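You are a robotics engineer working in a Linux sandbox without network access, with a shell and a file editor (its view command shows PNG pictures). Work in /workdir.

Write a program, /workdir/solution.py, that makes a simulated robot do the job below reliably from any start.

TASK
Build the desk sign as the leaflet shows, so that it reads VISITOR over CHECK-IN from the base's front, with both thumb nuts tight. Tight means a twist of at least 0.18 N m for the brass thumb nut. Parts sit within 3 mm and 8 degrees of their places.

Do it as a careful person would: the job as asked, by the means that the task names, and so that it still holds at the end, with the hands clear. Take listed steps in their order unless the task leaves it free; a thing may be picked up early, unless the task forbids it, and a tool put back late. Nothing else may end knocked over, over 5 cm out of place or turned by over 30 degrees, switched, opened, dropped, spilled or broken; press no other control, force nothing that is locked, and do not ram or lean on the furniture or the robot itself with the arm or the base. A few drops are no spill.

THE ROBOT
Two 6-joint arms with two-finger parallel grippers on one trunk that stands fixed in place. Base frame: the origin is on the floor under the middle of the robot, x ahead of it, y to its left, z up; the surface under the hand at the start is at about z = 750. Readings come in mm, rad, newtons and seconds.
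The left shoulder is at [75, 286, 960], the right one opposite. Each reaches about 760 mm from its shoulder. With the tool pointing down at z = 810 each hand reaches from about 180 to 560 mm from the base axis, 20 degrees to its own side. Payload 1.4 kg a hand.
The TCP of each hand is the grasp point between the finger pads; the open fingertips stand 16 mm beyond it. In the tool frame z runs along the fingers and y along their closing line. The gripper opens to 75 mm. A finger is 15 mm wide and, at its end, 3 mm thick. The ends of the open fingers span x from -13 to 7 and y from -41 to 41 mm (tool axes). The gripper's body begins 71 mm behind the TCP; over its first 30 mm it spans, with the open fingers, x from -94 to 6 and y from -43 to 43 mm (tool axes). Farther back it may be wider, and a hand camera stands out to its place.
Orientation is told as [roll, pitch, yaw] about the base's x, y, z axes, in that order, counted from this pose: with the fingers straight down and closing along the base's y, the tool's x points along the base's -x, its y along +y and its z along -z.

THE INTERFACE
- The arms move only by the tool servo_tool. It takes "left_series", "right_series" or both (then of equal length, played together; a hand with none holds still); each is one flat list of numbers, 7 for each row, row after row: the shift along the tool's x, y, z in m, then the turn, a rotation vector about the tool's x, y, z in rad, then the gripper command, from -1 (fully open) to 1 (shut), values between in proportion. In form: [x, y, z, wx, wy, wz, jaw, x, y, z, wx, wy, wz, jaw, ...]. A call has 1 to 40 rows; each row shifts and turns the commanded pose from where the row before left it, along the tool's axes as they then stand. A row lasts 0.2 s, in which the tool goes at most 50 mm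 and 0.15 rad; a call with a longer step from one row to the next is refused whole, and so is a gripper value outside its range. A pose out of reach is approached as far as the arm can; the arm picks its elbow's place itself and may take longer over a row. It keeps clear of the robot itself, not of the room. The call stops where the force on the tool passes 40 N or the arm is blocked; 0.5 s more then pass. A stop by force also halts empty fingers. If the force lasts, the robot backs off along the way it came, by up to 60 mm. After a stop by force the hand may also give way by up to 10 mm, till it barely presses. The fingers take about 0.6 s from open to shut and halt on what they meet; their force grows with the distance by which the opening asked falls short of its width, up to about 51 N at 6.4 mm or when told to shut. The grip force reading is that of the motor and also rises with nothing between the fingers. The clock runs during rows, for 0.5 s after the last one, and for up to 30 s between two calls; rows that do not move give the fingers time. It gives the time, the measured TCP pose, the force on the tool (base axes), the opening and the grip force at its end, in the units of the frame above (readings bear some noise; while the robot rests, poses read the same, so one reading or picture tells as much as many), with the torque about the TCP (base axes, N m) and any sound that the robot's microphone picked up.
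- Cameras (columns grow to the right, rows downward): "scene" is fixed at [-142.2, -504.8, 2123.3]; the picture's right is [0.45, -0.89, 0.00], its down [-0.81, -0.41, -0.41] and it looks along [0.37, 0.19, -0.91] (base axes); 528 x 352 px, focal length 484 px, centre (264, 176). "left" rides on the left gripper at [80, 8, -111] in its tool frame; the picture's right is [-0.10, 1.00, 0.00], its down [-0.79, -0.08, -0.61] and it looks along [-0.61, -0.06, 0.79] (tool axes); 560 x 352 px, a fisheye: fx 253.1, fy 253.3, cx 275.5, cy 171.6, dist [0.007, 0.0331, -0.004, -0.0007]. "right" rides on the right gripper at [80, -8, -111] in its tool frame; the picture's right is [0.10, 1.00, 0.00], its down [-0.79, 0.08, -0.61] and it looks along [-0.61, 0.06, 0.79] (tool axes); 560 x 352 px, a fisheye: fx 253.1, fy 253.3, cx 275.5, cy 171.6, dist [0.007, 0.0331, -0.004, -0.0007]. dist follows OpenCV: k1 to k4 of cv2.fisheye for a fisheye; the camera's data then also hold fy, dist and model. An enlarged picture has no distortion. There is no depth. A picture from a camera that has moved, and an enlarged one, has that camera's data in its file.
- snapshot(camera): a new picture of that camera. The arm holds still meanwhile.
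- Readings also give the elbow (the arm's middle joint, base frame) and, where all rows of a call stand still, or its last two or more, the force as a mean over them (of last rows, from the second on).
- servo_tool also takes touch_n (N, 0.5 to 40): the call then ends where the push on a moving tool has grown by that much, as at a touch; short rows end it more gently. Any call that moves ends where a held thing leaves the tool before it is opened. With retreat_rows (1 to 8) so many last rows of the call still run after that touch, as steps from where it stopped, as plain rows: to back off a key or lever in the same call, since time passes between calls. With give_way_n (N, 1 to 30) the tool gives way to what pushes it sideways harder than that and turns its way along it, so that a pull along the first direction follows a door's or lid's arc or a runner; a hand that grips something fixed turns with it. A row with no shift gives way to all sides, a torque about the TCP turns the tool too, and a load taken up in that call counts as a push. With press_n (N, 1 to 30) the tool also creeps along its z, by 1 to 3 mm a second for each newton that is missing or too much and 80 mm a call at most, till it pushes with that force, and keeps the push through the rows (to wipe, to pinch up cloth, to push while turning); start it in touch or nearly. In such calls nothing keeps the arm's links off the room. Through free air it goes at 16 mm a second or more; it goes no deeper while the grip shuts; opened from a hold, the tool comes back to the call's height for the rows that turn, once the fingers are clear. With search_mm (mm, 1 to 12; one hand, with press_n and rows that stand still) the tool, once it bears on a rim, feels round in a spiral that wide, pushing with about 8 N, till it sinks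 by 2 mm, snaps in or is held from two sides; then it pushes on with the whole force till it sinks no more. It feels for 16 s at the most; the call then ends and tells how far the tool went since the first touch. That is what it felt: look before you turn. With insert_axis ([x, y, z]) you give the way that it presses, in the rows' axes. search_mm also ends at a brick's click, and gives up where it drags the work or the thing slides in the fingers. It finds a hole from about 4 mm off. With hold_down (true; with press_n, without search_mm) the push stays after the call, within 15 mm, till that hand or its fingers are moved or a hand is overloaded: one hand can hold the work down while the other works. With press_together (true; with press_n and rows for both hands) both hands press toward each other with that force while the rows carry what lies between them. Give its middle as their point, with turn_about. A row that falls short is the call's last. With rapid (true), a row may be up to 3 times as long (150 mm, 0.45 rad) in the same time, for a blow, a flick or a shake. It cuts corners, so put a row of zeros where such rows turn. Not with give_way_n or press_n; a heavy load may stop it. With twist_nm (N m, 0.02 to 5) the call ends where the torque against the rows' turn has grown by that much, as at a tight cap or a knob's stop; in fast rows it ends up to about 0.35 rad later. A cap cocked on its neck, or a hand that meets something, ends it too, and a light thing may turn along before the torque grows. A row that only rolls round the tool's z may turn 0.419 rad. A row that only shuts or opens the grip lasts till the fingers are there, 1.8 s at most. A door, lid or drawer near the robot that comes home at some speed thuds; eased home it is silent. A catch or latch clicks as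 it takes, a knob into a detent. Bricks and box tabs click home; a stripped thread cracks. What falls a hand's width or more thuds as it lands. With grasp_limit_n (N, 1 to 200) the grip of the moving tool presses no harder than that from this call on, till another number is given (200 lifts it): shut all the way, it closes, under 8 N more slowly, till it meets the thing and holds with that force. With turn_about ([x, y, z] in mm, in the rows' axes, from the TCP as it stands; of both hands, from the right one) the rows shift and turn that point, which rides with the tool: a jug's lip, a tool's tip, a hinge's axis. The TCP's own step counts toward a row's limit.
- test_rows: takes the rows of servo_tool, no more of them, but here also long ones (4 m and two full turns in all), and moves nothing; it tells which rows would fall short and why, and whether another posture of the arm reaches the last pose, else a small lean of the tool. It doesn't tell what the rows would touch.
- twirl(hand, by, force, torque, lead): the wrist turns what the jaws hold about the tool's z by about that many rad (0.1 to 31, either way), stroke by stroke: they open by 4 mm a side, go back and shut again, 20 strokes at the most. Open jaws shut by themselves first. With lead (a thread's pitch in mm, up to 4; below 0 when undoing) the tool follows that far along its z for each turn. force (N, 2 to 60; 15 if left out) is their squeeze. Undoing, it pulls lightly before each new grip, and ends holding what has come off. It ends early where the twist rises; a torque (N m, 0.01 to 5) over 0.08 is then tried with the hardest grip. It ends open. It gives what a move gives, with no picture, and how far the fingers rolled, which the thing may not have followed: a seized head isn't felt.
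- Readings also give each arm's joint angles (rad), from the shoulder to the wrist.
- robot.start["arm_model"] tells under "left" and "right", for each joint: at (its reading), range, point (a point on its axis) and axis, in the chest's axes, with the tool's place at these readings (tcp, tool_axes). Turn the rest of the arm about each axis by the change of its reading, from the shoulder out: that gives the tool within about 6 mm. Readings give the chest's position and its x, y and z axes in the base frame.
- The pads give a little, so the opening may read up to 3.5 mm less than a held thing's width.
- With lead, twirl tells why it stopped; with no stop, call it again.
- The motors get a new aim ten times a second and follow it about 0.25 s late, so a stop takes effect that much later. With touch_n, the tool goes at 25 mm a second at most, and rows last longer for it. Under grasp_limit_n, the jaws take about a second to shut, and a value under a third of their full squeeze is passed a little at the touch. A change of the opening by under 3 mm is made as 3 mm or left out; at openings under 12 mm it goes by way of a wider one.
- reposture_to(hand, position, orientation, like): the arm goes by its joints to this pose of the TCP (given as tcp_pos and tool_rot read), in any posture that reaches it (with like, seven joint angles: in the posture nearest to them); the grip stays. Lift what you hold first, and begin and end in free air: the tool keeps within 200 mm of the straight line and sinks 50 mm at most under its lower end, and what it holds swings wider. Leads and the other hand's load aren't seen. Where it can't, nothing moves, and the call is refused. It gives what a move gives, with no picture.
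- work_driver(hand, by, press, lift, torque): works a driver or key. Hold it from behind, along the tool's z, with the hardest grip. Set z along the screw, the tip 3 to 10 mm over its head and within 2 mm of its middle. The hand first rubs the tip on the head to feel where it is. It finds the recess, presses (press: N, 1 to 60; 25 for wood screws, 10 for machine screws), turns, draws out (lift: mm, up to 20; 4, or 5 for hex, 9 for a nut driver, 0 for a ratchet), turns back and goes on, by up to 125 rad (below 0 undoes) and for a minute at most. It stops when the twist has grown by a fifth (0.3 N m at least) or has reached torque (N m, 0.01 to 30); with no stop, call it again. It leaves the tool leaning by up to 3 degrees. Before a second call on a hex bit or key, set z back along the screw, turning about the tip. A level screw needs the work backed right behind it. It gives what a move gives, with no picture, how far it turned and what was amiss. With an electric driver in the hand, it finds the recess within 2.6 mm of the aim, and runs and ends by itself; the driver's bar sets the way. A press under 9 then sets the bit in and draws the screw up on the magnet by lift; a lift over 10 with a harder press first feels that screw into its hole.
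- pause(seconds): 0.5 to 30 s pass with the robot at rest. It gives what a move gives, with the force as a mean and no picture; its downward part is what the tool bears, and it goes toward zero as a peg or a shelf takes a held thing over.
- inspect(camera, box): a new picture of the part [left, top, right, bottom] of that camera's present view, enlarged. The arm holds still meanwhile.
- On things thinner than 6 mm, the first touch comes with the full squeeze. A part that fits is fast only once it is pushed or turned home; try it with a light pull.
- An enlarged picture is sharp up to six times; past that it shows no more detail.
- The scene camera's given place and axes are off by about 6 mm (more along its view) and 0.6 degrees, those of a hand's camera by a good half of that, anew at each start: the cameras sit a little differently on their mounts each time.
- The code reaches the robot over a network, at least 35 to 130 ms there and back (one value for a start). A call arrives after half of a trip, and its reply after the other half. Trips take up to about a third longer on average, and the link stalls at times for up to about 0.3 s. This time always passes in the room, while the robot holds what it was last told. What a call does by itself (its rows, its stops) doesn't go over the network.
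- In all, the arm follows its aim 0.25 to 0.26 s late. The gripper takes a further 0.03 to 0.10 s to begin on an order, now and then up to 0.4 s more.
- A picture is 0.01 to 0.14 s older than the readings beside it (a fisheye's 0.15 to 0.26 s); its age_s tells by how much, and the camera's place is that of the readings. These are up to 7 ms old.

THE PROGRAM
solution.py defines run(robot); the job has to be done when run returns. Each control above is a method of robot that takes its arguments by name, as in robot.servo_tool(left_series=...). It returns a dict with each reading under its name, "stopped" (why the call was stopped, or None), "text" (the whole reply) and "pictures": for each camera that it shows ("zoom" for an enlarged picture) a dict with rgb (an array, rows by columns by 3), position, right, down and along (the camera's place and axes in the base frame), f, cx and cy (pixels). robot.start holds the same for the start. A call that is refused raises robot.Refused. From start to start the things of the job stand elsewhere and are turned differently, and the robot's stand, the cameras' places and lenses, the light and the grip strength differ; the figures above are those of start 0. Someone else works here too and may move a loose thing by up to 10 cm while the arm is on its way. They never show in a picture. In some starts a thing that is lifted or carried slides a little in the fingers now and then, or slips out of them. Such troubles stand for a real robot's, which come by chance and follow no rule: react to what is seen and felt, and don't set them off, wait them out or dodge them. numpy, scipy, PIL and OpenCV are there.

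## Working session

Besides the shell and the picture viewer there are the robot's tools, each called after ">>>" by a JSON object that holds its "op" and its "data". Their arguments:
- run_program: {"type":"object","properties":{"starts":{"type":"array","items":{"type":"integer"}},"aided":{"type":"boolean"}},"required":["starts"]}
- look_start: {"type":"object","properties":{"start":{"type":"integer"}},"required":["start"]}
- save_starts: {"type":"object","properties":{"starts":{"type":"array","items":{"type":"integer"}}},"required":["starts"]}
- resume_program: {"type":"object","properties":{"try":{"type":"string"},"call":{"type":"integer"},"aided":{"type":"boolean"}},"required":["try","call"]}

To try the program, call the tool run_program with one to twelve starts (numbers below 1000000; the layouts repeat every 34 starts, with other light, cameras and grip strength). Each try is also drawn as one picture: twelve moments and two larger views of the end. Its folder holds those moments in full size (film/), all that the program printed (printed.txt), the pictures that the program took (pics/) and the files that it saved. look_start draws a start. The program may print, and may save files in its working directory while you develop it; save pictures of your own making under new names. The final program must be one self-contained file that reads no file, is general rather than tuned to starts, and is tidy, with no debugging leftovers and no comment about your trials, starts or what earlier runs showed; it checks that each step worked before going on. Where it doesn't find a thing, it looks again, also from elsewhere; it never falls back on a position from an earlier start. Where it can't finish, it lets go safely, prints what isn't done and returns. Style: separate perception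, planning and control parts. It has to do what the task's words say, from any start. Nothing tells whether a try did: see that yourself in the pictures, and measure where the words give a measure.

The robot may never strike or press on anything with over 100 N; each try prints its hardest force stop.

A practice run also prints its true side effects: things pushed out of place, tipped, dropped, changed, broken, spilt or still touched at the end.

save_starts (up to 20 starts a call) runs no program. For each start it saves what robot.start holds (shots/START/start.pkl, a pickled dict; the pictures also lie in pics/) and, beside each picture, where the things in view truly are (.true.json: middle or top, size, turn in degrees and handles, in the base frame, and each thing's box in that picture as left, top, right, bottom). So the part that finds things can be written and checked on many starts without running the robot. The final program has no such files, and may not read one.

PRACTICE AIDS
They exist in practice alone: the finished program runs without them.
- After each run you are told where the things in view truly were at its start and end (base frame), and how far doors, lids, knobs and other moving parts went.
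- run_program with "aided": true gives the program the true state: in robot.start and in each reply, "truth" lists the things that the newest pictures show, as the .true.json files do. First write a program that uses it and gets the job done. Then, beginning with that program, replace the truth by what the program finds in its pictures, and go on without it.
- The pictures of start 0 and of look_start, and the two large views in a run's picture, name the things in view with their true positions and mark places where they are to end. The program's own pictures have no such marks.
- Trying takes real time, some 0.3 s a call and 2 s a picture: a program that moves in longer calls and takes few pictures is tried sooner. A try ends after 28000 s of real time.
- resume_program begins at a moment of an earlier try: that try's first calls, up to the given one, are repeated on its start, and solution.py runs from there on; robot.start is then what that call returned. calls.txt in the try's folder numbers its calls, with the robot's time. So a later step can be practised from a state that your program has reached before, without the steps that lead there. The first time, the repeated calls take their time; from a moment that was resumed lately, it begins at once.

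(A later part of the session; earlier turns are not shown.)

```bash
cd /workdir; cat src/45_adjust.py src/50_find.py
```

```text
# ======================================================================================
# Perception: fitting arms and things to what is seen
# ======================================================================================

# How far a picture's pose may be off: in the survey to which the arm is fitted, and elsewhere.
WOBBLE, UNSURE = np.r_[[0.08 * DEG] * 3, [0.35] * 3], np.r_[[0.3 * DEG] * 3, [0.6] * 3]
FREE = np.r_[[30 * DEG] * 3, [30.0] * 3]
LEVEL = np.r_[1e-5, 1e-5, 30 * DEG, 30.0, 30.0, 10.0]
ON_LEVEL = np.r_[LEVEL[:5], 1e-3]
UPRIGHT = np.r_[0.3 * DEG, 0.3 * DEG, 30 * DEG, 30.0, 30.0, 3.0]
SPOT_HEIGHT, SPOT_SPREAD = DESK + 28, 6.0


def spread_along(pose, spread):
    """A spread that is given in a pose's own axes."""
    return np.kron(np.eye(2), pose[:3, :3]) * spread


def misfit(sighting):
    """Errors of a sighting, and how they change with the camera's and the thing's twist."""
    picture, thing = sighting.picture, sighting.thing
    world = transform(thing.pose, sighting.points)
    local = (world - picture.eye) @ picture.pose[:3, :3]
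    normals = sighting.normals / np.linalg.norm(local, axis=1, keepdims=True)
    turned = normals @ picture.pose[:3, :3].T
    return ((normals * local).sum(1), -np.c_[np.cross(local, normals), normals],
            np.c_[np.cross(world - thing.place, turned), turned])


def agreement(sightings):
    """About the share of the expected edge points that were found where they belong."""
    good = sum(np.exp(-(misfit(s)[0] / 3)**2).sum() for s in sightings if len(s.points))
    return good / max(sum(s.expected for s in sightings), 20)


def adjust(sightings, loose, arms=(), wobble=WOBBLE, rounds=4, tolerance=1.5):
    """Robust least squares over arm errors, single pictures' poses and things' poses.

    `loose` maps each thing that may move to its expected pose and the spread about it: six
    numbers for the base's axes, or a matrix whose columns are the twists of one spread.
    """
    loose = {thing: (pose, np.diag(spread) if spread.ndim == 1 else spread)
             for thing, (pose, spread) in loose.items()}
    sightings = [s for s in sightings if len(s.points)]
    pictures = [] if wobble is None else list(dict.fromkeys(s.picture for s in sightings))
    columns, size = {}, 0
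    for key, count in [*((a, len(Arm.SPREAD)) for a in arms), *((k, 6) for k in [*pictures, *loose])]:
        columns[key] = np.arange(size, size + count)
        size += count
    for _ in range(rounds):
        matrix, gradient = np.eye(size), np.zeros(size)
        for arm in arms:
            gradient[columns[arm]] = (arm.errors - Arm.TYPICAL) / Arm.SPREAD
        for picture in pictures:
            gradient[columns[picture]] = picture.wobble / wobble
        for thing, (expected, spread) in loose.items():
            gradient[columns[thing]] = np.linalg.solve(spread, difference(expected, thing.pose))
        for sighting in sightings:
            picture, thing = sighting.picture, sighting.thing
            errors, by_camera, by_thing = misfit(sighting)
            blocks = []
            if isinstance(thing, Fingertips):
                blocks.append((columns[picture.arm][Arm.MOUNT], by_camera * Arm.SPREAD[Arm.MOUNT]))
            else:
                if picture in columns:
                    blocks.append((columns[picture], by_camera * wobble))
                if picture.arm in columns:
                    if picture.response is None:
                        picture.response = picture.arm.camera_response(picture.joints, picture.preload)
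                    blocks.append((columns[picture.arm], by_camera @ picture.response))
                if thing in loose:
                    blocks.append((columns[thing], by_thing @ loose[thing][1]))
            if not blocks:
                continue
            index = np.concatenate([b[0] for b in blocks])
            slopes = np.concatenate([b[1] for b in blocks], axis=1)
            weighted = slopes.T / (1 + (errors / tolerance)**2)
            matrix[np.ix_(index, index)] += weighted @ slopes
            gradient[index] += weighted @ errors
        step = -np.linalg.solve(matrix, gradient)
        for arm in arms:
            arm.assume(arm.errors + step[columns[arm]] * Arm.SPREAD)
        for picture in pictures:
            picture.wobble = picture.wobble + step[columns[picture]] * wobble
            picture.update()
        for thing, (_, spread) in loose.items():
            thing.pose = nudged(thing.pose, spread @ step[columns[thing]])


def refine(thing, pictures, others, reaches, spread=FREE, far=520.0, wobble=None):
    """Fit a thing's pose to its edges in pictures whose poses stay; gives the agreement."""
    pictures = [copy.copy(p) for p in pictures if np.linalg.norm(p.eye - thing.place) < far]
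    expected, sightings = thing.pose, []
    for reach in reaches:
        sightings = [p.sight(thing, reach, others) for p in pictures]
        adjust(sightings, {thing: (expected, spread)}, wobble=wobble, rounds=3, tolerance=max(1.5, reach))
    return agreement(sightings)


def sight_fingers(arm, pictures):
    """Fit the camera's mount to the fingers, which stay dark while all else changes."""
    picture = copy.copy(pictures[0])
    picture.rgb = np.sort([p.rgb for p in pictures], axis=0)[-2]
    for reach in (9, 5, 2.5, 1.5):
        sighting = picture.sight(Fingertips(picture), reach)
        adjust([sighting], {}, [arm], tolerance=max(1.5, 2 * reach))
    for other in pictures:
        other.update()
    return sighting


def tile_spots(picture):
    """Middles of the blue patches that have a tile's size, as pixels."""
    count, labels, stats, middles = cv2.connectedComponentsWithStats(picture.mask("blue"))
    cut = np.bincount(labels[picture.mask("open") == 0], minlength=count) > 0
    distance = np.linalg.norm(picture.on_level(middles, SPOT_HEIGHT) - picture.eye, axis=1)
    area = stats[:, cv2.CC_STAT_AREA] * (distance / picture.focal[0])**2
    return middles[~cut & (distance < 520) & (area > 250) & (area < 2200)]


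def align_roughly(arm, pictures):
    """Fit an arm's errors so that the tiles fall on the same spots in all its pictures."""
    spots = [tile_spots(p) for p in pictures]
    owner = np.concatenate([np.full(len(s), i) for i, s in enumerate(spots)])
    responses = [p.pose[:3, :3] @ arm.camera_response(p.joints, p.preload).reshape(2, 3, -1)
                 for p in pictures]
    free = np.ones(len(Arm.SPREAD), bool)
    free[Arm.MOUNT] = False
    rise = np.zeros(len(owner))
    for width in (22, 18, 15, 12, 10, 8, 6, 5, 4, 4, 3, 3):
        places, slopes, leans = [], [], []
        for picture, pixels, (turn, move) in zip(pictures, spots, responses):
            rays = picture.on_level(pixels, SPOT_HEIGHT) - picture.eye
            motion = move + np.cross(turn.T, rays[:, None]).transpose(0, 2, 1)
            motion -= (rays / rays[:, 2:])[:, :, None] * motion[:, 2:]
            places.append((picture.eye + rays)[:, :2])
            slopes.append(motion[:, :2] * free)
            leans.append(SPOT_SPREAD * rays[:, :2] / rays[:, 2:])
        places, slopes, leans = map(np.concatenate, (places, slopes, leans))
        lifted = places + leans * rise[:, None]
        first, second = cKDTree(lifted).query_pairs(3 * width, output_type="ndarray").T
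        weights = np.exp(-((lifted[first] - lifted[second])**2).sum(1) / (2 * width**2))
        weights *= owner[first] != owner[second]
        links = coo_matrix((weights > 0.3, (first, second)), (len(owner),) * 2).toarray()
        count, group = connected_components(links, directed=False)
        slopes = np.concatenate([slopes, leans[:, :, None] * np.eye(count)[group][:, None]], axis=2)
        slopes = slopes[first] - slopes[second]
        weighted = (slopes * weights[:, None, None] / (3 * width**2)).reshape(-1, slopes.shape[2]).T
        matrix = np.eye(len(weighted)) + weighted @ slopes.reshape(-1, len(weighted))
        gradient = np.r_[free * (arm.errors - Arm.TYPICAL) / Arm.SPREAD, np.zeros(count)]
        step = -np.linalg.solve(matrix, gradient + weighted @ (places[first] - places[second]).ravel())
        arm.assume(arm.errors + step[:len(free)] * Arm.SPREAD)
        rise = step[len(free):][group]
        for picture in pictures:
            picture.update()

# ======================================================================================
# Perception: finding the things
# ======================================================================================

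WORK_LOW, WORK_HIGH = np.array([100.0, -860.0]), np.array([800.0, 600.0])
LOW_SPOTS, HIGH_SPOTS = (19, 8, 32), (75, 95)  # heights of things on the desk, and on the sign
STOREY = POST_STEPS[1][1] - POST_STEPS[0][1]


def level_grid(height, step, low=WORK_LOW, high=WORK_HIGH):
    x, y = np.meshgrid(np.arange(low[0], high[0], step), np.arange(low[1], high[1], step),
                       indexing="ij")
    return np.stack([x, y, np.full_like(x, height)], -1)


def poll(pictures, name, points, far=480.0, things=()):
    """In how many pictures each point is seen, and in what share of them it has that colour."""
    views, hits = np.zeros(points.shape[:-1]), np.zeros(points.shape[:-1])
    for picture in pictures:
        near = ((points - picture.eye)**2).sum(-1) < far**2
        if near.any():
            seen, hit = picture.shows(name, points[near])
            clear = ~picture.hidden(points[near], things)
            views[near] += seen & clear
            hits[near] += hit & clear
    return views, hits / np.maximum(views, 1)


def shades(pictures, points, far):
    """The log brightness of the points in each picture, masked where they aren't seen."""
    layers = []
    for picture in pictures:
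        seen = picture.shows("open", points)[0] & (((points - picture.eye)**2).sum(-1) < far**2)
        grey = np.log(sample(picture.rgb.mean(2), picture.project(points)) + 6)
        layers.append(np.ma.array(grey, mask=~seen))
    return np.ma.stack(layers)


def match_pattern(evidence, grid, pattern, yaws, apart, count):
    """The best poses on the desk of a pattern in a map, with their scores."""
    step = grid[1, 0, 0] - grid[0, 0, 0]
    offsets = level_grid(0, step, (-190, -190), (190.5, 190.5))
    best, turn = np.full(evidence.shape, -np.inf), np.zeros(evidence.shape)
    for yaw in yaws:
        kernel = sum(weight * region / region.sum() for weight, region
                     in pattern(*np.moveaxis(offsets @ rot_z(yaw), 2, 0)[:2]))
        score = cv2.filter2D(evidence.astype(np.float32), -1, kernel.astype(np.float32),
                             borderType=cv2.BORDER_CONSTANT)
        turn[score > best] = yaw
        best = np.maximum(best, score)
    matches = []
    for _ in range(count):
        cell = np.unravel_index(best.argmax(), best.shape)
        pose = frame(rot_z(turn[cell]), (*grid[cell][:2], DESK))
        matches.append((best[cell], pose))
        best[np.all(np.abs(transform(inverse(pose), grid)[..., :2]) < apart, axis=-1)] = -np.inf
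    return matches


def wood_strips(pictures, half_width, height, yaws):
    """Poses on the desk of the long wooden strips, the most distinct first."""
    def pattern(x, y):
        across, along = np.abs(x) - half_width, np.abs(y) - HALF_LENGTH
        return ((1.0, (across < 0) & (along < 0)), (-0.8, (np.abs(across - 11) < 9) & (along < 0)),
                (-0.2, (across < 0) & (np.abs(along - 11) < 9)))

    grid = level_grid(DESK + height, 2.0)
    near_views, near_share = poll(pictures, "wood", grid)
    views, share = poll(pictures, "wood", grid, 750.0)
    evidence = (2 * np.where(near_views > 0, near_share, share) - 1) * (views > 0)
    return [pose for score, pose in match_pattern(evidence, grid, pattern, yaws, (24, 300), 6)
            if score > 0.6]


def find_base(pictures):
    """The strip that bears the posts."""
    def post_score(pose):
        scores = []
        for post in Base.posts:
            around = level_grid(0, 3.0, (-9, -9), (10, 10)) + (*post, 0)
            points = transform(pose, around[:, :, None] + np.arange(30, 110, 10)[:, None] * UP)
            scores.append(poll(pictures, "brass", points)[1].mean(-1).max())
        return max(scores) + min(scores)

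    strips = wood_strips(pictures, 20, BASE_TOP - 6, np.arange(-45, 46, 1.5) * DEG)
    scores = [post_score(pose) for pose in strips]
    return Base(strips[np.argmax(scores)]) if scores and max(scores) > 0.5 else None


def find_rails(pictures, base):
    """The rails that lie about: for each kind the one that fits best."""
    found = {}
    for pose in wood_strips(pictures, 14, 20, np.arange(-90, 90, 1.5) * DEG):
        if np.abs(transform(inverse(base.pose), pose[:3, 3])[0]) < 25:
            continue
        rails = [Rail(raised(pose, 14), slotted) for slotted in (False, True)]
        fits = [refine(rail, pictures, [base], (8, 5, 3, 2), LEVEL, 650) for rail in rails]
        slotted = int(fits[1] > 0.6 and fits[1] > fits[0] - 0.15)
        if fits[slotted] > max(0.5, found.get(slotted, (0,))[0]):
            found[slotted] = fits[slotted], rails[slotted]
    return [rail for _, rail in found.values()]


def find_on_posts(thing, pictures, base, others):
    """A list that holds the rail or the nut if it hangs on the posts, and else nothing."""
    def agreement_at(pose):
        thing.pose = base.pose @ pose
        return agreement(sight_all(pictures, [thing], 4, others))

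    if isinstance(thing, Nut):
        poses = [shift(*post, height) for post in Base.posts for height in NUT_SEAT + np.arange(0, 15, 3.5)]
        poses = [pose for pose in poses if all(other.distance(transform(base.pose @ pose, (8, 0, 0))) > 0
                                               for other in others if isinstance(other, Nut))]
    else:
        heights = np.arange(thing.seat, POST_TIP, 7.0)
        poses = [frame(rot_x((far - near) / (2 * POST_Y)), (near + far) / 2 * UP)
                 for near in heights for far in heights if abs(far - near) < 40]
    if not poses:
        return []
    thing.pose = base.pose @ max(poses, key=agreement_at)
    spread = np.r_[2 * DEG, 2 * DEG, 0.3 * DEG, 1.0, 1.0, 4.0]
    return [thing] if refine(thing, pictures, others, (4, 3, 2), spread, 650, UNSURE) > 0.55 else []


def find_trays(pictures):
    def pattern(x, y):
        inside = np.maximum(np.abs(x) - 100, np.abs(y) - 85)
        slot = np.min([np.maximum(np.abs(x - a) - 6.5, np.abs(y - b) - 15.5) for a, b in Tray.slots], 0)
        return ((-1.0, slot < 0), (1.0, (slot > 1) & (slot < 8)),
                (1.0, np.abs(inside + 4) < 3), (-1.0, np.abs(inside - 4) < 3))

    grid = level_grid(DESK + TRAY_TOP, 2.0)
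    layers = shades(pictures, grid, 430.0)
    detail = np.ma.stack([layer - cv2.blur(layer.data, (15, 15)) for layer in layers])
    evidence = np.clip(detail.mean(0).filled(0), -0.12, 0.12)
    matches = match_pattern(evidence, grid, pattern, np.arange(-30, 31, 1.5) * DEG, (170, 150), 2)
    return [Tray(pose) for score, pose in matches if score > 0.1]


def find_leaflet(pictures, base):
    """The leaning plane behind the base that shows the leaflet's dark plan of the sign."""
    def board(x, y, yaw):
        return base.pose @ frame(rot_z(yaw), (x, y, 0))

    step, low = 4.0, np.array([130.0, -330.0, 0.0])
    volume = np.stack([level_grid(z, step, low[:2], (450, 260)) for z in np.arange(0, 84, step)], 2)
    layers = shades(pictures, transform(base.pose, volume), 620.0)
    shade = (layers - np.ma.median(layers.reshape(len(layers), -1), axis=1)[:, None, None, None])
    shade = shade.mean(0).filled(0)
    y, z = (a.ravel() for a in np.meshgrid(np.arange(-215, -4, 5.0), np.arange(18, 90, 3.0)))
    border = (np.abs(np.c_[y, z] - Leaflet.plan_middle[1:]) - Leaflet.plan_half[1:]).max(1)
    dark, light = np.abs(border + 4) < 3, np.abs(border - 5) < 4
    probes = transform(Leaflet.face, np.c_[0 * y, y, z][dark | light])
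    weights = (light / light.sum() - dark / dark.sum())[dark | light]
    places = level_grid(0, 3.0, (150, -90), (350, 110)).reshape(-1, 3)
    results = []
    for yaw in np.arange(-20, 21, 2) * DEG:
        cells = (places[:, None] + probes @ rot_z(yaw).T - low) / step
        scores = ndimage.map_coordinates(shade, np.moveaxis(cells, 2, 0), order=1) @ weights
        results.append((scores.max(), *places[scores.argmax(), :2], yaw))
    score, *where = max(results)
    if score < 0.25:
        return None
    leaflet = Leaflet(board(*where))
    refine(leaflet, pictures, [base], (8, 5, 3, 2), ON_LEVEL, 650)
    return leaflet


def settled(pose, within=5 * DEG):
    """The pose set level if it is nearly so, and whether it was."""
    axis = np.abs(pose[2, :3]).argmax()
    upright = pose[:3, axis] * np.sign(pose[2, axis])
    if upright[2] < np.cos(within):
        return pose, False
    turn = unit(np.cross(upright, UP)) * np.arccos(min(upright[2], 1))
    return nudged(pose, np.r_[turn, 0, 0, 0]), True


def coloured_spots(pictures, colour, known, heights):
    """Spots that have the colour in nearly all the pictures that show them."""
    spots = []
    for height in heights:
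        grid = level_grid(DESK + height, 3.0)
        views, share = poll(pictures, colour, grid, 520.0)
        marked = (views >= 2) & (share > 0.65)
        for thing in known:
            marked[marked] = thing.distance(grid[marked]) > 5
        labels = ndimage.label(marked)[0]
        weight = ndimage.uniform_filter(marked * 1.0, 5) * marked
        while weight.max() > 0.35:
            cell = np.unravel_index(weight.argmax(), weight.shape)
            around = (np.linalg.norm(grid - grid[cell], axis=-1) < 30) & (labels == labels[cell])
            spot = grid[around].mean(0)
            weight[around] = 0
            if all(np.linalg.norm((spot - other)[:2]) > 22 for other in spots):
                spots.append(spot)
    return spots


class Hull:
    """The volume around a spot that has a colour in all pictures."""

    STEP = 2.5

    def __init__(self, pictures, colour, spot):
        self.floor = DESK + STOREY * (spot[2] - DESK > STOREY)
        self.low = np.r_[spot[:2] - 50, self.floor - 10]
        heights = np.arange(self.low[2], spot[2] + 55, self.STEP)
        volume = np.stack([level_grid(z, self.STEP, self.low, self.low + 101) for z in heights], 2)
        self.share = np.clip((poll(pictures, colour, volume, 520.0)[1] - 0.4) / 0.5, 0, 1)

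    def fill(self, inside, shell, axes, origins):
        """For many poses, how well a shape's inner points are in and its outer points are out."""
        points = np.einsum("nij,pj->inp", axes, np.r_[inside, shell]) + origins.T[:, :, None]
        values = ndimage.map_coordinates(self.share, (points - self.low[:, None, None]) / self.STEP,
                                         order=1)
        sunk = np.maximum(self.floor + 1 - points[2, :, :len(inside)].min(1), 0)
        return values[:, :len(inside)].mean(1) - 0.7 * values[:, len(inside):].mean(1) - 0.05 * sunk

    def best_pose(self, inside, shell, axes, origins, spread):
        """Improve the best of these poses by random steps; gives its score and the pose."""
        random = np.random.default_rng(0)
        for scale in (1, 0.8, 0.6, 0.4, 0.25):
            parents = np.repeat(np.argsort(-self.fill(inside, shell, axes, origins))[:5], 30)
            steps = random.normal(0, scale, (len(parents), 6)) * spread
            steps[::30] = 0
            axes = Rotation.from_rotvec(steps[:, :3]).as_matrix() @ axes[parents]
            origins = origins[parents] + steps[:, 3:]
        scores = self.fill(inside, shell, axes, origins)
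        return scores.max(), frame(axes[scores.argmax()], origins[scores.argmax()])


def tile_guesses(hull, spot, plain):
    """Likely poses of a tile: standing, on its side, flat, and leaning."""
    lattice = np.array(list(itertools.product((-1, 0, 1), (-1, -0.4, 0.4, 1), (-1, -0.5, 0, 0.5, 1))))
    inside = lattice * (TILE / 2 - 2)
    shell = np.concatenate([np.where(np.arange(3) == k, lattice * (TILE / 2 + 3.5), inside)[
        np.abs(lattice[:, k]) == 1] for k in range(3)])
    random, count, level, leaning = np.random.default_rng(0), 500, [], []
    rests = [(np.eye(3), 26), (np.eye(3), 37), (np.eye(3), 46), (rot_x(np.pi / 2), 17), (rot_x(np.pi / 2), 27),
             (rot_y(np.pi / 2), 6), (rot_y(np.pi / 2), 17), (rot_y(np.pi / 2), 27)]
    for rest, height in rests[:1 if plain else None]:
        axes = Rotation.from_euler("z", random.uniform(0, np.pi, count)).as_matrix() @ rest
        origins = np.c_[spot[:2] + random.uniform(-13, 13, (count, 2)), np.full(count, hull.floor + height)]
        level.append((*hull.best_pose(inside, shell, axes, origins, np.r_[0, 0, 0.15, 2.5, 2.5, 0]), LEVEL))
        if not plain and height < 30:
            leaning.append((*hull.best_pose(inside, shell, axes, origins, np.r_[[0.2] * 3, [3.0] * 3]), FREE))
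    return level[:1] + sorted(level[1:], key=lambda g: -g[0]) + sorted(leaning, key=lambda g: -g[0])


def nut_guesses(hull, spot, plain):
    """Likely poses of a nut: upright, and with its axis in other directions."""
    inside = np.r_[circle(10.5, 6, 10), circle(10.5, -1, 10), circle(5, 3, 5), circle(7, -6, 8)]
    shell = np.r_[circle(16, 6, 12), circle(16, -1, 12), circle(7, 11, 6), circle(13, -7, 8),
                  circle(6, -11, 5)]
    random, count, guesses = np.random.default_rng(0), 200, []
    turns = [rot_z(yaw * DEG) @ rot_y(tilt * DEG)
             for tilt in (45, 90, 135) for yaw in range(0, 360, 45)] + [rot_y(np.pi)]
    for turn in [np.eye(3), *turns * (not plain)]:
        origins = np.c_[spot[:2] + random.uniform(-9, 9, (count, 2)), hull.floor + random.uniform(8, 32, count)]
        pose = hull.best_pose(inside, shell, np.tile(turn, (count, 1, 1)), origins, np.r_[0, 0, 0, 2, 2, 2])
        guesses.append((*pose, FREE if guesses else LEVEL))
    return guesses[:1] + sorted(guesses[1:], key=lambda g: -g[0])[:12]


def fit_at(kind, pictures, spot, others, plain=False, wobble=None):
    """The tile or nut at a spot, with how well it agrees; the plainest pose that fits wins."""
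    guess = tile_guesses if kind is Tile else nut_guesses
    guesses = guess(Hull(pictures, kind.colour, spot), spot, plain)
    top, best = max(guess[0] for guess in guesses), (0.0, None)
    for number, (score, pose, spread) in enumerate(guesses):
        if score < max(0.25, top - 0.25 if number else 0):
            continue
        thing = kind(pose)
        fit = refine(thing, pictures, others, (4, 2.5, 2), spread, wobble=wobble)
        if fit > best[0] + (0.06 if spread is FREE and best[1] and settled(best[1].pose)[1] else 0):
            best = fit, thing
        if best[0] > 0.78:
            break
    return best


def find_loose(kind, pictures, others, plain=False, least=0.3, wobble=None, heights=LOW_SPOTS):
    """The tiles, or the nuts, that the pictures show besides those among the other things."""
    found = []
    known = [t for t in others if isinstance(t, (kind, Leaflet)) or (kind is Nut and isinstance(t, Base))]
    pictures = [picture.blind_to([t for t in others if isinstance(t, kind)]) for picture in pictures]
    for spot in coloured_spots(pictures, kind.colour, known, heights):
        if any(thing.distance(spot) < 3 for thing in found):
            continue
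        fit, thing = fit_at(kind, pictures, spot, [*others, *found], plain, wobble)
        if fit > least and all(t.distance(thing.place) > 3 for t in [*found, *known]):
            found.append(thing)
    return found


def resting(thing):
    """What is expected of a thing's pose: level if it nearly is so, on the desk if near it."""
    pose, level = settled(thing.pose, 4 * DEG)
    if not level:
        return thing.pose, FREE
    lift = pose[2, 3] - DESK - (np.abs(pose[2, :3]) @ TILE / 2 if isinstance(thing, Tile) else 0)
    if isinstance(thing, Base) or (isinstance(thing, Tile) and abs(lift) < 2):
        return raised(pose, -lift), ON_LEVEL
    return pose, LEVEL


def sight_all(pictures, things, reach, others=()):
    return [p.sight(thing, reach, [*things, *others]) for p in pictures for thing in things
            if np.linalg.norm(p.eye - thing.place) < 480 + min(thing.radius, 170)]


def calibrate_arm(arm, pictures):
    """Fit one arm's errors to its own pictures; gives its fingers' sighting and its base."""
    def standing(tile):
        return raised(settled(tile.pose)[0], SPOT_HEIGHT - 2 - tile.place[2]), UPRIGHT

    fingers = sight_fingers(arm, pictures)
    align_roughly(arm, pictures)
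    tiles = find_loose(Tile, pictures, [], plain=True, least=0.4)
    for reach in (5, 4, 3):
        sightings = sight_all(pictures, tiles, reach)
        adjust([fingers, *sightings], {t: standing(t) for t in tiles}, [arm], tolerance=reach)
        tiles = [t for t in tiles if agreement([s for s in sightings if s.thing is t]) > 0.4]
    base = find_base(pictures)
    if base is not None:
        refine(base, pictures, tiles, (10, 6, 4), np.r_[[2 * DEG] * 3, [10.0] * 3], 700)
        level = frame(rot_z(heading(base.pose[:3, 0])), (*base.place[:2], DESK))
        for reach in (4, 3):
            loose = {base: (level, ON_LEVEL), **{t: standing(t) for t in tiles}}
            sightings = sight_all(pictures, [base, *tiles], reach)
            adjust([fingers, *sightings], loose, [arm], tolerance=reach)
        if agreement([s for s in sightings if s.thing is base]) < 0.3:
            base = None
    return fingers, base
```

```bash
cd /workdir; cat src/55_letters.py src/60_scene.py src/70_plan.py
```

```text
# ======================================================================================
# Perception: the letters
# ======================================================================================

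FACE_STEP, GLYPH_HALF, GLYPH_PLAY = 0.5, np.array([12.0, 16.5]), 2.5
HALF_TURNS = frame(rot_x(np.pi)), frame(rot_z(np.pi))


def face_points(half):
    """A grid on a tile's letter face: rows downward, columns to the reader's right."""
    right, down = np.meshgrid(*(np.arange(-h, h + 0.1, FACE_STEP) for h in half))
    return np.stack([np.full_like(right, -TILE[0] / 2 - 0.7), -right, -down], -1)


@functools.lru_cache(maxsize=None)
def glyph(letter):
    spots = -face_points(GLYPH_HALF)[..., 1:] * [1, -1]
    lines = [np.linspace(a, b, 40) for stroke in STROKES[letter] for a, b in zip(stroke, stroke[1:])]
    distance = cKDTree(np.concatenate(lines)).query(spots)[0]
    return (1 / (1 + np.exp((distance - 2.2) / 0.4))).astype(np.float32)


def face_view(picture, pose, others, play=GLYPH_PLAY):
    """A tile's letter face as it would look from straight ahead, and the pixels per mm in the
    worse direction; None if it can't be seen."""
    points = transform(pose, face_points(GLYPH_HALF + play))
    probes, way = transform(pose, face_points((9.5, 14))[::8, ::8]), picture.eye - pose[:3, 3]
    facing = -unit(way) @ pose[:3, 0]
    if facing < 0.2 or not np.all(picture.shows("open", probes)[0] & ~picture.hidden(probes, others)):
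        return None, 0.0
    red = sample(picture.rgb[..., 0], picture.project(points))
    return red, facing * picture.focal[0] / np.linalg.norm(way)


def marking(view):
    """How much the brightest marks on a face stand out."""
    low, high = np.percentile(view[12:-12, 12:-12] + 6, (30, 96))
    return np.log(high / low)


def guess_face(tile, pictures, others):
    """Turn a tile's frame so that the face that more likely bears the letter is toward -x."""
    def evidence(pose):
        views = [face_view(picture, pose, others) for picture in pictures]
        view, detail = max(views, key=lambda view: view[1])
        return detail * (min(marking(view), 0.7) - 0.35) if detail else 0.0

    tile.pose = max((tile.pose, tile.pose @ HALF_TURNS[1]), key=evidence)


def read_face(tile, picture, others):
    """The letter on a tile's -x face and whether it is upside down there; "" for a blank
    face, None if it can't be told."""
    seen = Tile(tile.pose)
    refine(seen, [picture], others, (6, 3, 2), np.r_[[1 * DEG] * 3, 3.0, 3.0, 2.0], 900)
    view, detail = face_view(picture, seen.pose, others)
    if detail < 0.8:
        return None, False
    if marking(view) < 0.25:
        return "", False
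    scores = sorted((cv2.matchTemplate(np.rot90(view, 2 * turned).copy(), glyph(letter),
                                       cv2.TM_CCOEFF_NORMED).max(), letter, turned)
                    for letter in STROKES for turned in range(1 + (letter not in SAME_UPSIDE_DOWN)))
    (second, _, _), (best, letter, turned) = scores[-2:]
    return (letter if best > 0.7 and best > second + 0.04 else None), bool(turned)


def letter_offset(letter, pose, picture, others, play=8.0):
    """How far below and to the right of its place a letter shows on a tile's face; None if the
    face can't be seen, inf if the letter isn't there."""
    view, _ = face_view(picture, pose, others, play)
    if view is None:
        return None
    scores = cv2.matchTemplate(view, glyph(letter), cv2.TM_CCOEFF_NORMED)
    cell = np.array(np.unravel_index(scores.argmax(), scores.shape))
    return cell * FACE_STEP - play if scores.max() > 0.72 else np.full(2, np.inf)


# ======================================================================================
# Perception: the scene
# ======================================================================================

PART_COUNTS = {Tile: len(LOWER_ROW + UPPER_ROW), Nut: 2, Rail: 2}
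ON_SPOT = np.r_[1e-5, 1e-5, 1 * DEG, 3.0, 3.0, 1.0]


class Scene:
    """What is on the desk: the base, other things that stay, loose parts and built-in parts."""

    def __init__(self, surveys):
        """Fit the arms and all things to the pictures of both arms, the leading arm's first."""
        fingers, bases = zip(*(calibrate_arm(arm, pictures) for arm, pictures in surveys.items()))
        if None in bases:
            raise Trouble("the base is not seen")
        self.base, self.loose, self.built = bases[0], [], []
        for arm, base in zip(surveys, bases):
            arm.carry(self.base.pose @ inverse(base.pose))
        pictures = sum(surveys.values(), [])
        for picture in pictures:
            picture.update()
        self.trays = find_trays(pictures)
        self.fixtures = [*self.trays, *filter(None, [find_leaflet(pictures, self.base)])]
        self.loose += find_rails(pictures, self.base)
        self.loose += find_loose(Tile, pictures, self.things())
        fitted = [self.base, *self.loose]
        for reach in (3, 2):
            sightings = sight_all(pictures, fitted, reach, self.fixtures)
            adjust([*fingers, *sightings], {thing: resting(thing) for thing in fitted}, list(surveys))
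        self.loose += find_loose(Nut, pictures, self.things())
        for tile in self.all_loose(Tile):
            guess_face(tile, pictures, self.things(tile))
        self.stand = Stand(np.eye(4))
        refine(self.stand, pictures, [], (20, 10, 5, 3), ON_LEVEL, 1500)
        self.extent = ConvexHull(np.concatenate(
            [thing.corners for thing in [self.base, *self.trays, *self.loose]])[:, :2]).equations
        self.fixtures += [self.stand, *map(self._cradle_under, self.all_loose(Rail))]

    def _cradle_under(self, rail):
        yaw = np.arctan(np.tan(heading(rail.pose[:3, 0])))
        return Cradle(frame(rot_z(yaw), (*rail.place[:2], DESK)) @ shift(-31 if rail.slotted else 31, 0, 0))

    def things(self, *without):
        return [t for t in [self.base, *self.fixtures, *self.loose, *self.built] if t not in without]

    def all_loose(self, kind):
        return [thing for thing in self.loose if isinstance(thing, kind)]

    def lacks(self, kind):
        return sum(isinstance(thing, kind) for thing in self.things()) < PART_COUNTS[kind]

    def in_the_way(self):
        """The loose things that lie where the sign is being built."""
        room = Solid.box((-36, -HALF_LENGTH - 2, BASE_TOP - 2), (36, HALF_LENGTH + 2, POST_TIP))
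        return [t for t in self.loose if room.distance(transform(inverse(self.base.pose), t.corners)).min() < 0]

    def on_posts(self, thing):
        """Whether a post passes through a thing."""
        axes = np.array([(*post, height) for post in Base.posts for height in np.arange(BASE_TOP, POST_TIP + 1, 2)])
        return not isinstance(thing, Tile) and thing.distance(transform(self.base.pose, axes)).min() < 0

    def neighbours(self, thing):
        """The loose tiles and nuts near a thing, the nearest first."""
        near = [t for t in self.loose if t is not thing and not isinstance(t, Rail) and thing.distance(t.place) < 110]
        return sorted(near, key=lambda other: thing.distance(other.place))

    def forget(self, thing):
        self.loose = [t for t in self.loose if t is not thing]
        self.built = [t for t in self.built if t is not thing]

    def loosen(self, thing):
        self.forget(thing)
        self.loose.append(thing)

    def build_in(self, thing, pose):
        self.forget(thing)
        self.built.append(thing)
        thing.pose = pose

    def gone(self, pictures, views):
        """The loose things whose colour is missing where they should be."""
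        def is_gone(thing):
            core = transform(thing.pose, thing.core)
            count, share = poll(pictures, thing.colour, core, 400.0, self.things(thing))
            return count.mean() >= 0.8 * views and share[count > 0].mean() < 0.55

        return [thing for thing in self.loose if is_gone(thing)]

    def update(self, pictures):
        """Forget what is gone, and find what is lacking."""
        for thing in self.gone(pictures, 2):
            self.forget(thing)
        for slotted in {True, False} - {thing.slotted for thing in self.things() if isinstance(thing, Rail)}:
            self.loose += (find_on_posts(Rail(None, slotted), pictures, self.base, self.things())
                           or [rail for rail in find_rails(pictures, self.base) if rail.slotted == slotted])
        heights = LOW_SPOTS + HIGH_SPOTS * bool(self.built)
        for tile in find_loose(Tile, pictures, self.things(), least=0.45, wobble=UNSURE, heights=heights):
            guess_face(tile, pictures, self.things())
            self.loose.append(tile)
        if self.lacks(Nut):
            self.loose += find_on_posts(Nut(None), pictures, self.base, self.things())
            self.loose += find_loose(Nut, pictures, self.things(), least=0.45, wobble=UNSURE, heights=heights)

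    def find_sign(self, pictures):
        """Find the base anew; what is built on it goes along."""
        sign = [self.base, *self.built]
        places = [inverse(self.base.pose) @ thing.pose for thing in sign]

        def move_to(pose):
            for thing, place in zip(sign, places):
                thing.pose = pose @ place

        def fit_from(pose):
            for reach in (14, 8, 4, 2):
                move_to(pose)
                fit, pose = refine(self.base, pictures, self.built, [reach], ON_LEVEL, 650), self.base.pose
            return fit, pose

        starts = [base.pose for base in (self.base, find_base(pictures)) if base is not None]
        move_to(max(map(fit_from, starts), key=lambda result: result[0])[1])

    def confirm(self, thing, pictures):
        """Whether close pictures show a loose thing about where it was; if so, correct its place."""
        seen, spread = copy.copy(thing), np.r_[LEVEL[:5], 0.5] * (1, 1, 0.2, 0.3, 0.3, 1)
        fit = refine(seen, pictures, self.things(thing), (7, 4, 2), spread, wobble=UNSURE)
        turn, move = np.linalg.norm(difference(thing.pose, seen.pose).reshape(2, 3), axis=1)
        if fit < 0.5 or turn > 12 * DEG or move > 10:
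            return False
        thing.pose = seen.pose
        return True

    def as_seen(self, thing, picture, *without):
        """A copy of a fixed thing, placed as it lies for the camera that took this picture."""
        seen = copy.copy(thing)
        if refine(seen, [picture], self.things(thing, *without), (4, 2, 1), ON_SPOT) < 0.3:
            raise Trouble("the sign is not seen where it should be", self.base)
        return seen

    def expected(self, thing, host, picture):
        """The pose that a built-in part should have for the camera that took this picture."""
        return self.as_seen(host, picture).pose @ inverse(host.pose) @ thing.pose

    def sits(self, tile, host, picture):
        """Whether a built-in tile shows its letter at the right place; None if it can't be seen."""
        offset = letter_offset(tile.letter, self.expected(tile, host, picture), picture, self.things(tile))
        return None if offset is None else bool(np.all(np.abs(offset) <= (2.5, 5.0)))

    def rise(self, thing, point, host, picture):
        """How far a point of a built-in part is seen over its place; inf if the part isn't there."""
        seen = copy.copy(thing)
        seen.pose = expected = self.expected(thing, host, picture)
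        lever = max(np.linalg.norm(point), 60.0)
        spread = np.r_[2.0 / lever, 1 * DEG, 0.5 / lever, 0.5, 2.0, 3.0]
        fit = refine(seen, [picture], self.things(thing), (6, 3, 1.5), spread)
        return (transform(seen.pose, point) - transform(expected, point))[2] if fit > 0.4 else np.inf


def find_in_hand(thing, grip, picture, others):
    """Where a held thing is in the tool's frame. It may have slid along the pads; the farther,
    the better that has to explain the picture."""
    def fit_from(slide, reaches, scale):
        thing.pose = picture.tool @ twist_frame(slide) @ grip
        turn, aside = thing.slack
        spread = np.r_[turn, scale * DEG, turn, scale, aside, scale]
        fit = refine(thing, [picture], others, reaches, spread_along(picture.tool, spread))
        change = difference(picture.tool @ grip, thing.pose)
        turned, moved = np.linalg.norm(change[:3]) / DEG, np.linalg.norm(change[3:])
        return fit - thing.steadiness * (turned + moved) - 0.025 * scale, fit, thing.pose

    found = [fit_from(np.zeros(6), (3, 2, 1), 1.0)]
    if found[0][1] < 0.7:
        found += [fit_from(np.array([0, turn * DEG, 0, x, 0, z]), (6, 3, 2, 1), 3.0)
                  for turn in (0, -15, 15) for x, z in ((0, 0), (-6, 0), (6, 0), (0, -6), (0, 6), (0, 12))]
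    _, fit, thing.pose = max(found, key=lambda result: result[0])
    if fit < 0.35:
        raise Trouble(f"{thing.name} is not seen in the hand")
    return inverse(picture.tool) @ thing.pose


# ======================================================================================
# Planning: free space and routes
# ======================================================================================

APPROACHES, LIFTS = (70.0, 50.0, 35.0), (35.0, 20.0)
TIGHT, ROOMY, GUARD = 2.0, 16.0, 8.0
LEVERS = np.array([400.0, 400.0, 350.0, 240.0, 170.0, 60.0])
CARRY_POSTURE = np.array([0.0, 0.1, 1.6, np.pi - 1.7, 0.0, 0.0])


def surface_points(solid, step):
    """Points on the faces of a solid that is a box, or two rectangles joined by planes."""
    corners = solid.corners.reshape(2, 2, 2, 3)
    shares = [np.linspace(0, 1, int(np.abs(np.diff(corners, axis=k)).max() / step) + 2) for k in range(3)]
    weights = [np.c_[1 - share, share] for share in shares]
    points = np.einsum("ia,jb,kc,abcx->ijkx", *weights, corners)
    outer = np.ones(points.shape[:3], bool)
    outer[1:-1, 1:-1, 1:-1] = False
    return points[outer]


@functools.lru_cache(maxsize=None)
def gripper_points(gap):
    """Points on the fingers, the body, the wrist and the camera, in the tool's frame."""
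    *fingers, body, wrist = gripper_solids(gap)
    camera = [Solid.box((-12, -14, -130), (66, 14, -113)), Solid.box((64, -24, -141), (101, 24, -103))]
    rings = [circle(32, z, 12, (-44, 0)) for z in range(-200, -101, 25)]
    return np.concatenate([*(surface_points(finger, 7.0) for finger in fingers),
                           *(surface_points(piece, 9.0) for piece in [body, *camera]), *rings])


def load_points(thing, grip):
    """Points on a held thing, in the tool's frame."""
    points = [s.corners if len(s.corners) > 8 else surface_points(s, 8.0) for s in thing.solids]
    return transform(grip, np.concatenate(points))


class Obstacles:
    """The desk and the convex pieces of some things, for quick questions of distance."""

    def __init__(self, things):
        pieces = [(thing.pose, solid) for thing in things for solid in thing.bulk]
        corners = [transform(pose, solid.corners) for pose, solid in pieces]
        self.low, self.high = np.array([(c.min(0), c.max(0)) for c in corners]).transpose(1, 0, 2)
        self.planes = [solid.planes @ inverse(pose) for pose, solid in pieces]

    def clearance(self, points, limit=40.0):
        """The least distance from the points to anything, up to a limit."""
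        low, high = points.min(0), points.max(0)
        room = min(limit, low[2] - DESK)
        gaps = np.maximum(self.low - high, low - self.high).max(1)
        for k in np.flatnonzero(gaps < max(room, 0)):
            reach = max(room, 0)
            near = points[points[:, 2] < self.high[k, 2] + reach]
            near = near[np.all((near > self.low[k] - reach) & (near < self.high[k] + reach), 1)]
            if len(near):
                room = min(room, (near @ self.planes[k][:, :3].T + self.planes[k][:, 3]).max(1).min())
        return room

    def room(self, tool, read, points, limit=40.0):
        """The same for points of a tool. The robot itself keeps a margin from its stand, and in
        that goes by the pose that it reads."""
        guarded = Stand.solids[0].distance(transform(read, points)).min() - GUARD
        return self.clearance(transform(tool, points), min(limit, guarded))

    def allow_links(self, arm, joints):
        skeleton = arm.skeleton(joints)
        return self.clearance(np.r_[np.linspace(skeleton[1], skeleton[2], 6), skeleton[3:]], 51.0) > 50

    def allow(self, arm, joints, points, needed):
        """Whether a posture keeps the tool's points that far from all, and the links clear."""
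        return (self.room(arm.true_tool(joints), arm.forward(joints), points, needed + 1) > needed
                and self.allow_links(arm, joints))

    def allow_leg(self, arm, start, end, points, needed):
        """The same for the straight way between two postures."""
        count = int(np.abs((end - start) * [500, 500, 450, 300, 250, 200]).max() / 12) + 2
        way = np.linspace(start, end, count)[np.argsort(np.arange(count) * 0.618 % 1)]
        return all(self.allow(arm, joints, points, needed) for joints in way)


def backed(tool, distance):
    return tool @ shift(0, 0, -distance)


def roomy_along(arm, joints, path, points, obstacles):
    """The postures of a path that are in roomy space, as far as it is no tighter than its start;
    each with its number."""
    needed = min(obstacles.room(arm.true_tool(joints), arm.forward(joints), points) - 1.5, ROOMY)
    for number, posture in enumerate(path):
        if posture is None or arm.room(posture) < 0.01 or not obstacles.allow_leg(
                arm, joints, posture, points, needed):
            return
        if obstacles.allow(arm, posture, points, ROOMY):
            yield number, posture
        joints = posture


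def ways_up(arm, joints, points, obstacles):
    """Ways upward from a posture into roomy space, as (cost, postures)."""
    tool, heights = arm.true_tool(joints), (20, 45, 75, 110, 150, 190)
    inward = -unit(np.r_[(tool[:3, 3] - arm.foot)[:2], 0])
    ways = [(0.0, [joints])] if obstacles.allow(arm, joints, points, ROOMY) else []
    for lean in (0.0, 0.7, -0.4):
        path = (arm.joints_for(shift(*(height * (UP + lean * inward))) @ tool) for height in heights)
        ways += [(heights[k] * (1 + abs(lean)), [joints, posture])
                 for k, posture in roomy_along(arm, joints, path, points, obstacles)]
    for cost, way in list(ways):
        high = CARRY_POSTURE.copy()
        high[[0, 5]] = way[-1][[0, 5]]
        ways.append((cost + 400, [*way, high]))
    return ways


def ways_out(arm, joints, points, obstacles):
    """Ways that first leave a posture in any direction and then go upward."""
    ways = ways_up(arm, joints, points, obstacles)
    directions = unit(np.random.default_rng(0).normal((0, -0.7, 0, 0, 0, 0), 1, (150, 6))) / LEVERS
    paths = (joints + np.outer((15, 35, 60, 90), direction) for direction in directions)
    exits = (found[-1][1] for found in (list(roomy_along(arm, joints, path, points, obstacles))
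                                        for path in paths) if found)
    for posture in itertools.islice(exits, 4):
        ways += [(cost + 100, [joints, *way]) for cost, way in ways_up(arm, posture, points, obstacles)]
    return ways


def plan_route(arm, start, goal, points, obstacles):
    """The lowest clear route between two postures, as a list of postures; None if none."""
    @functools.lru_cache(maxsize=None)
    def clear(first, second):
        return obstacles.allow_leg(arm, np.array(first), np.array(second), points, ROOMY)

    for escapes in (ways_up, ways_out):
        pairs = itertools.product(*(escapes(arm, end, points, obstacles) for end in (start, goal)))
        for (_, up), (_, down) in sorted(pairs, key=lambda pair: pair[0][0] + pair[1][0]):
            legs = [*(way[-2:] for way in (up, down) if way[-1][1] == CARRY_POSTURE[1]), (up[-1], down[-1])]
            if all(clear(*map(tuple, leg)) for leg in legs):
                return [*up[1:], *down[::-1]]
    return None


# ======================================================================================
# Planning: where to look from
# ======================================================================================

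SURVEY = {
    "left": [(440, 220, 975, 95, 0, -10), (270, 160, 985, 75, 0, 0), (380, 40, 975, 40, 0, -12),
             (290, 30, 985, -15, 0, -10), (260, 130, 960, -80, 0, 0), (450, 130, 960, -90, -15, 10),
             (460, 330, 975, -95, 10, 0), (260, 400, 975, -85, 0, 0), (240, 330, 985, -20, 0, 0)],
    "right": [(290, -230, 985, 0, 0, 0), (250, -60, 975, 30, -8, 0), (400, -120, 975, -60, 0, 15),
              (430, -330, 965, -105, 0, 0), (260, -380, 985, -100, 10, 0), (400, -500, 965, -115, 0, 10),
              (220, -560, 975, -50, -5, 0), (260, -660, 975, 35, 0, 0), (470, -540, 975, 65, 5, -12),
              (250, -440, 960, 75, -10, 0), (430, -300, 950, 95, 0, 0), (330, -140, 945, 100, -20, 0),
              (250, -230, 985, 115, 10, -15)]}
PARKED = {"left": (200, 520, 985, 55), "right": (200, -520, 985, -55)}

Target = namedtuple("Target", "thing points normal facing used apart")


def read_posture(arm, place):
    """The joints for a place given as x, y, z and yaw, pitch, roll in degrees."""
    return arm.backward(tool_down(place[:3], *np.array(place[3:]) * DEG))


def survey_postures(arm, attempt):
    """High postures from which one arm sees its half of the desk; others at each attempt."""
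    change = np.array([0.1 * np.sin(2.2 * attempt), 0, 0.03 * (attempt % 3), 0, 0, 0])
    postures = [read_posture(arm, place) + change for place in SURVEY[arm.side]]
    return [joints * [1, 1, 1, 1, 1, 1 - 0.25 * (attempt % 2)] for joints in postures]


def face_target(tile, used):
    """A tile's letter face, to be seen from ahead, and not again from the places used."""
    return Target(tile, transform(tile.pose, face_points((9, 13))[::13, ::18].reshape(-1, 3)),
                  -tile.pose[:3, 0], (0.4, 1.0), used, 15 * DEG)


def spot_target(thing, place, size, used):
    """What is at a place, to be seen aslant from above, and from another side than before."""
    return Target(thing, place + np.r_[circle(size, 4, 4), [(0, 0, 4)]], UP, (0.55, 0.93), used, 40 * DEG)


class Lookouts:
    """Postures all over the desk from which one arm's camera can look."""

    def __init__(self, arm, lens, base):
        self.arm, self.lens = arm, lens
        reaches = [arm.backward(tool_down((60 + out, arm.foot[1], height), 0, pitch * DEG))
                   for out in (170, 250, 330, 400, 460, 520) for height in (860, 940)
                   for pitch in (-25, 0, 20)]
        postures = np.array([joints + np.array([azimuth, 0, 0, 0, 0, spin]) * DEG for joints in reaches
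                             for azimuth in range(-72, 73, 12) for spin in range(-108, 109, 36)])
        postures = postures[arm.room(postures) > 0.05]
        tools = np.array([arm.true_tool(joints) for joints in postures])
        x, y = tools[:, :2, 3].T
        keep = (x > 170) & (x < base.place[0] + 190) & (np.abs(y - base.place[1]) < 520)
        keep &= y * np.sign(arm.foot[1]) > -220
        self.postures, self.cameras = postures[keep], tools[keep] @ arm.true_mount

    def worths(self, target):
        """How well each lookout shows a target, if nothing is in between."""
        eyes, middle = self.cameras[:, :3, 3], target.points.mean(0)
        local = np.einsum("npi,nij->npj", target.points - eyes[:, None], self.cameras[:, :3, :3])
        good = self.lens.shows_at("open", self.lens.pixels(local))[0].all(1)
        good &= (unit(local)[..., 2] > 0.68).all(1)
        ways, distance = unit(eyes - middle), np.linalg.norm(eyes - middle, axis=1)
        facing = ways @ target.normal
        good &= (facing > target.facing[0]) & (facing < target.facing[1]) & (distance < 520)
        for eye in target.used:
            good &= ways @ unit(eye - middle) < np.cos(target.apart)
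        return good * (1 + np.minimum(facing, 0.7) * 250 / np.maximum(distance, 200))

    def choose(self, targets, scene, joints):
        """The best lookout for these targets: its score, its posture and the targets it shows."""
        worths = np.array([self.worths(target) for target in targets]).T
        effort = (np.abs(self.postures - joints) * [0.4, 0.3, 0.3, 0.2, 0.2, 0.15]).max(1)
        hopes = np.where(worths.any(1), worths.sum(1) - effort, -np.inf)
        obstacles, best = Obstacles(scene.things()), (-np.inf, None, [])
        for k in np.argsort(-hopes)[:300]:
            if hopes[k] <= best[0]:
                break
            if obstacles.allow(self.arm, self.postures[k], gripper_points(MAX_GAP), 30.0):
                view = self.lens.seen_from(self.postures[k])
                shown = [i for i in np.flatnonzero(worths[k])
                         if not view.hidden(targets[i].points, scene.things(targets[i].thing), 1.5).any()]
                score = worths[k, shown].sum() - effort[k]
                if shown and score > best[0]:
                    best = score, self.postures[k], [targets[i] for i in shown]
        return best
```

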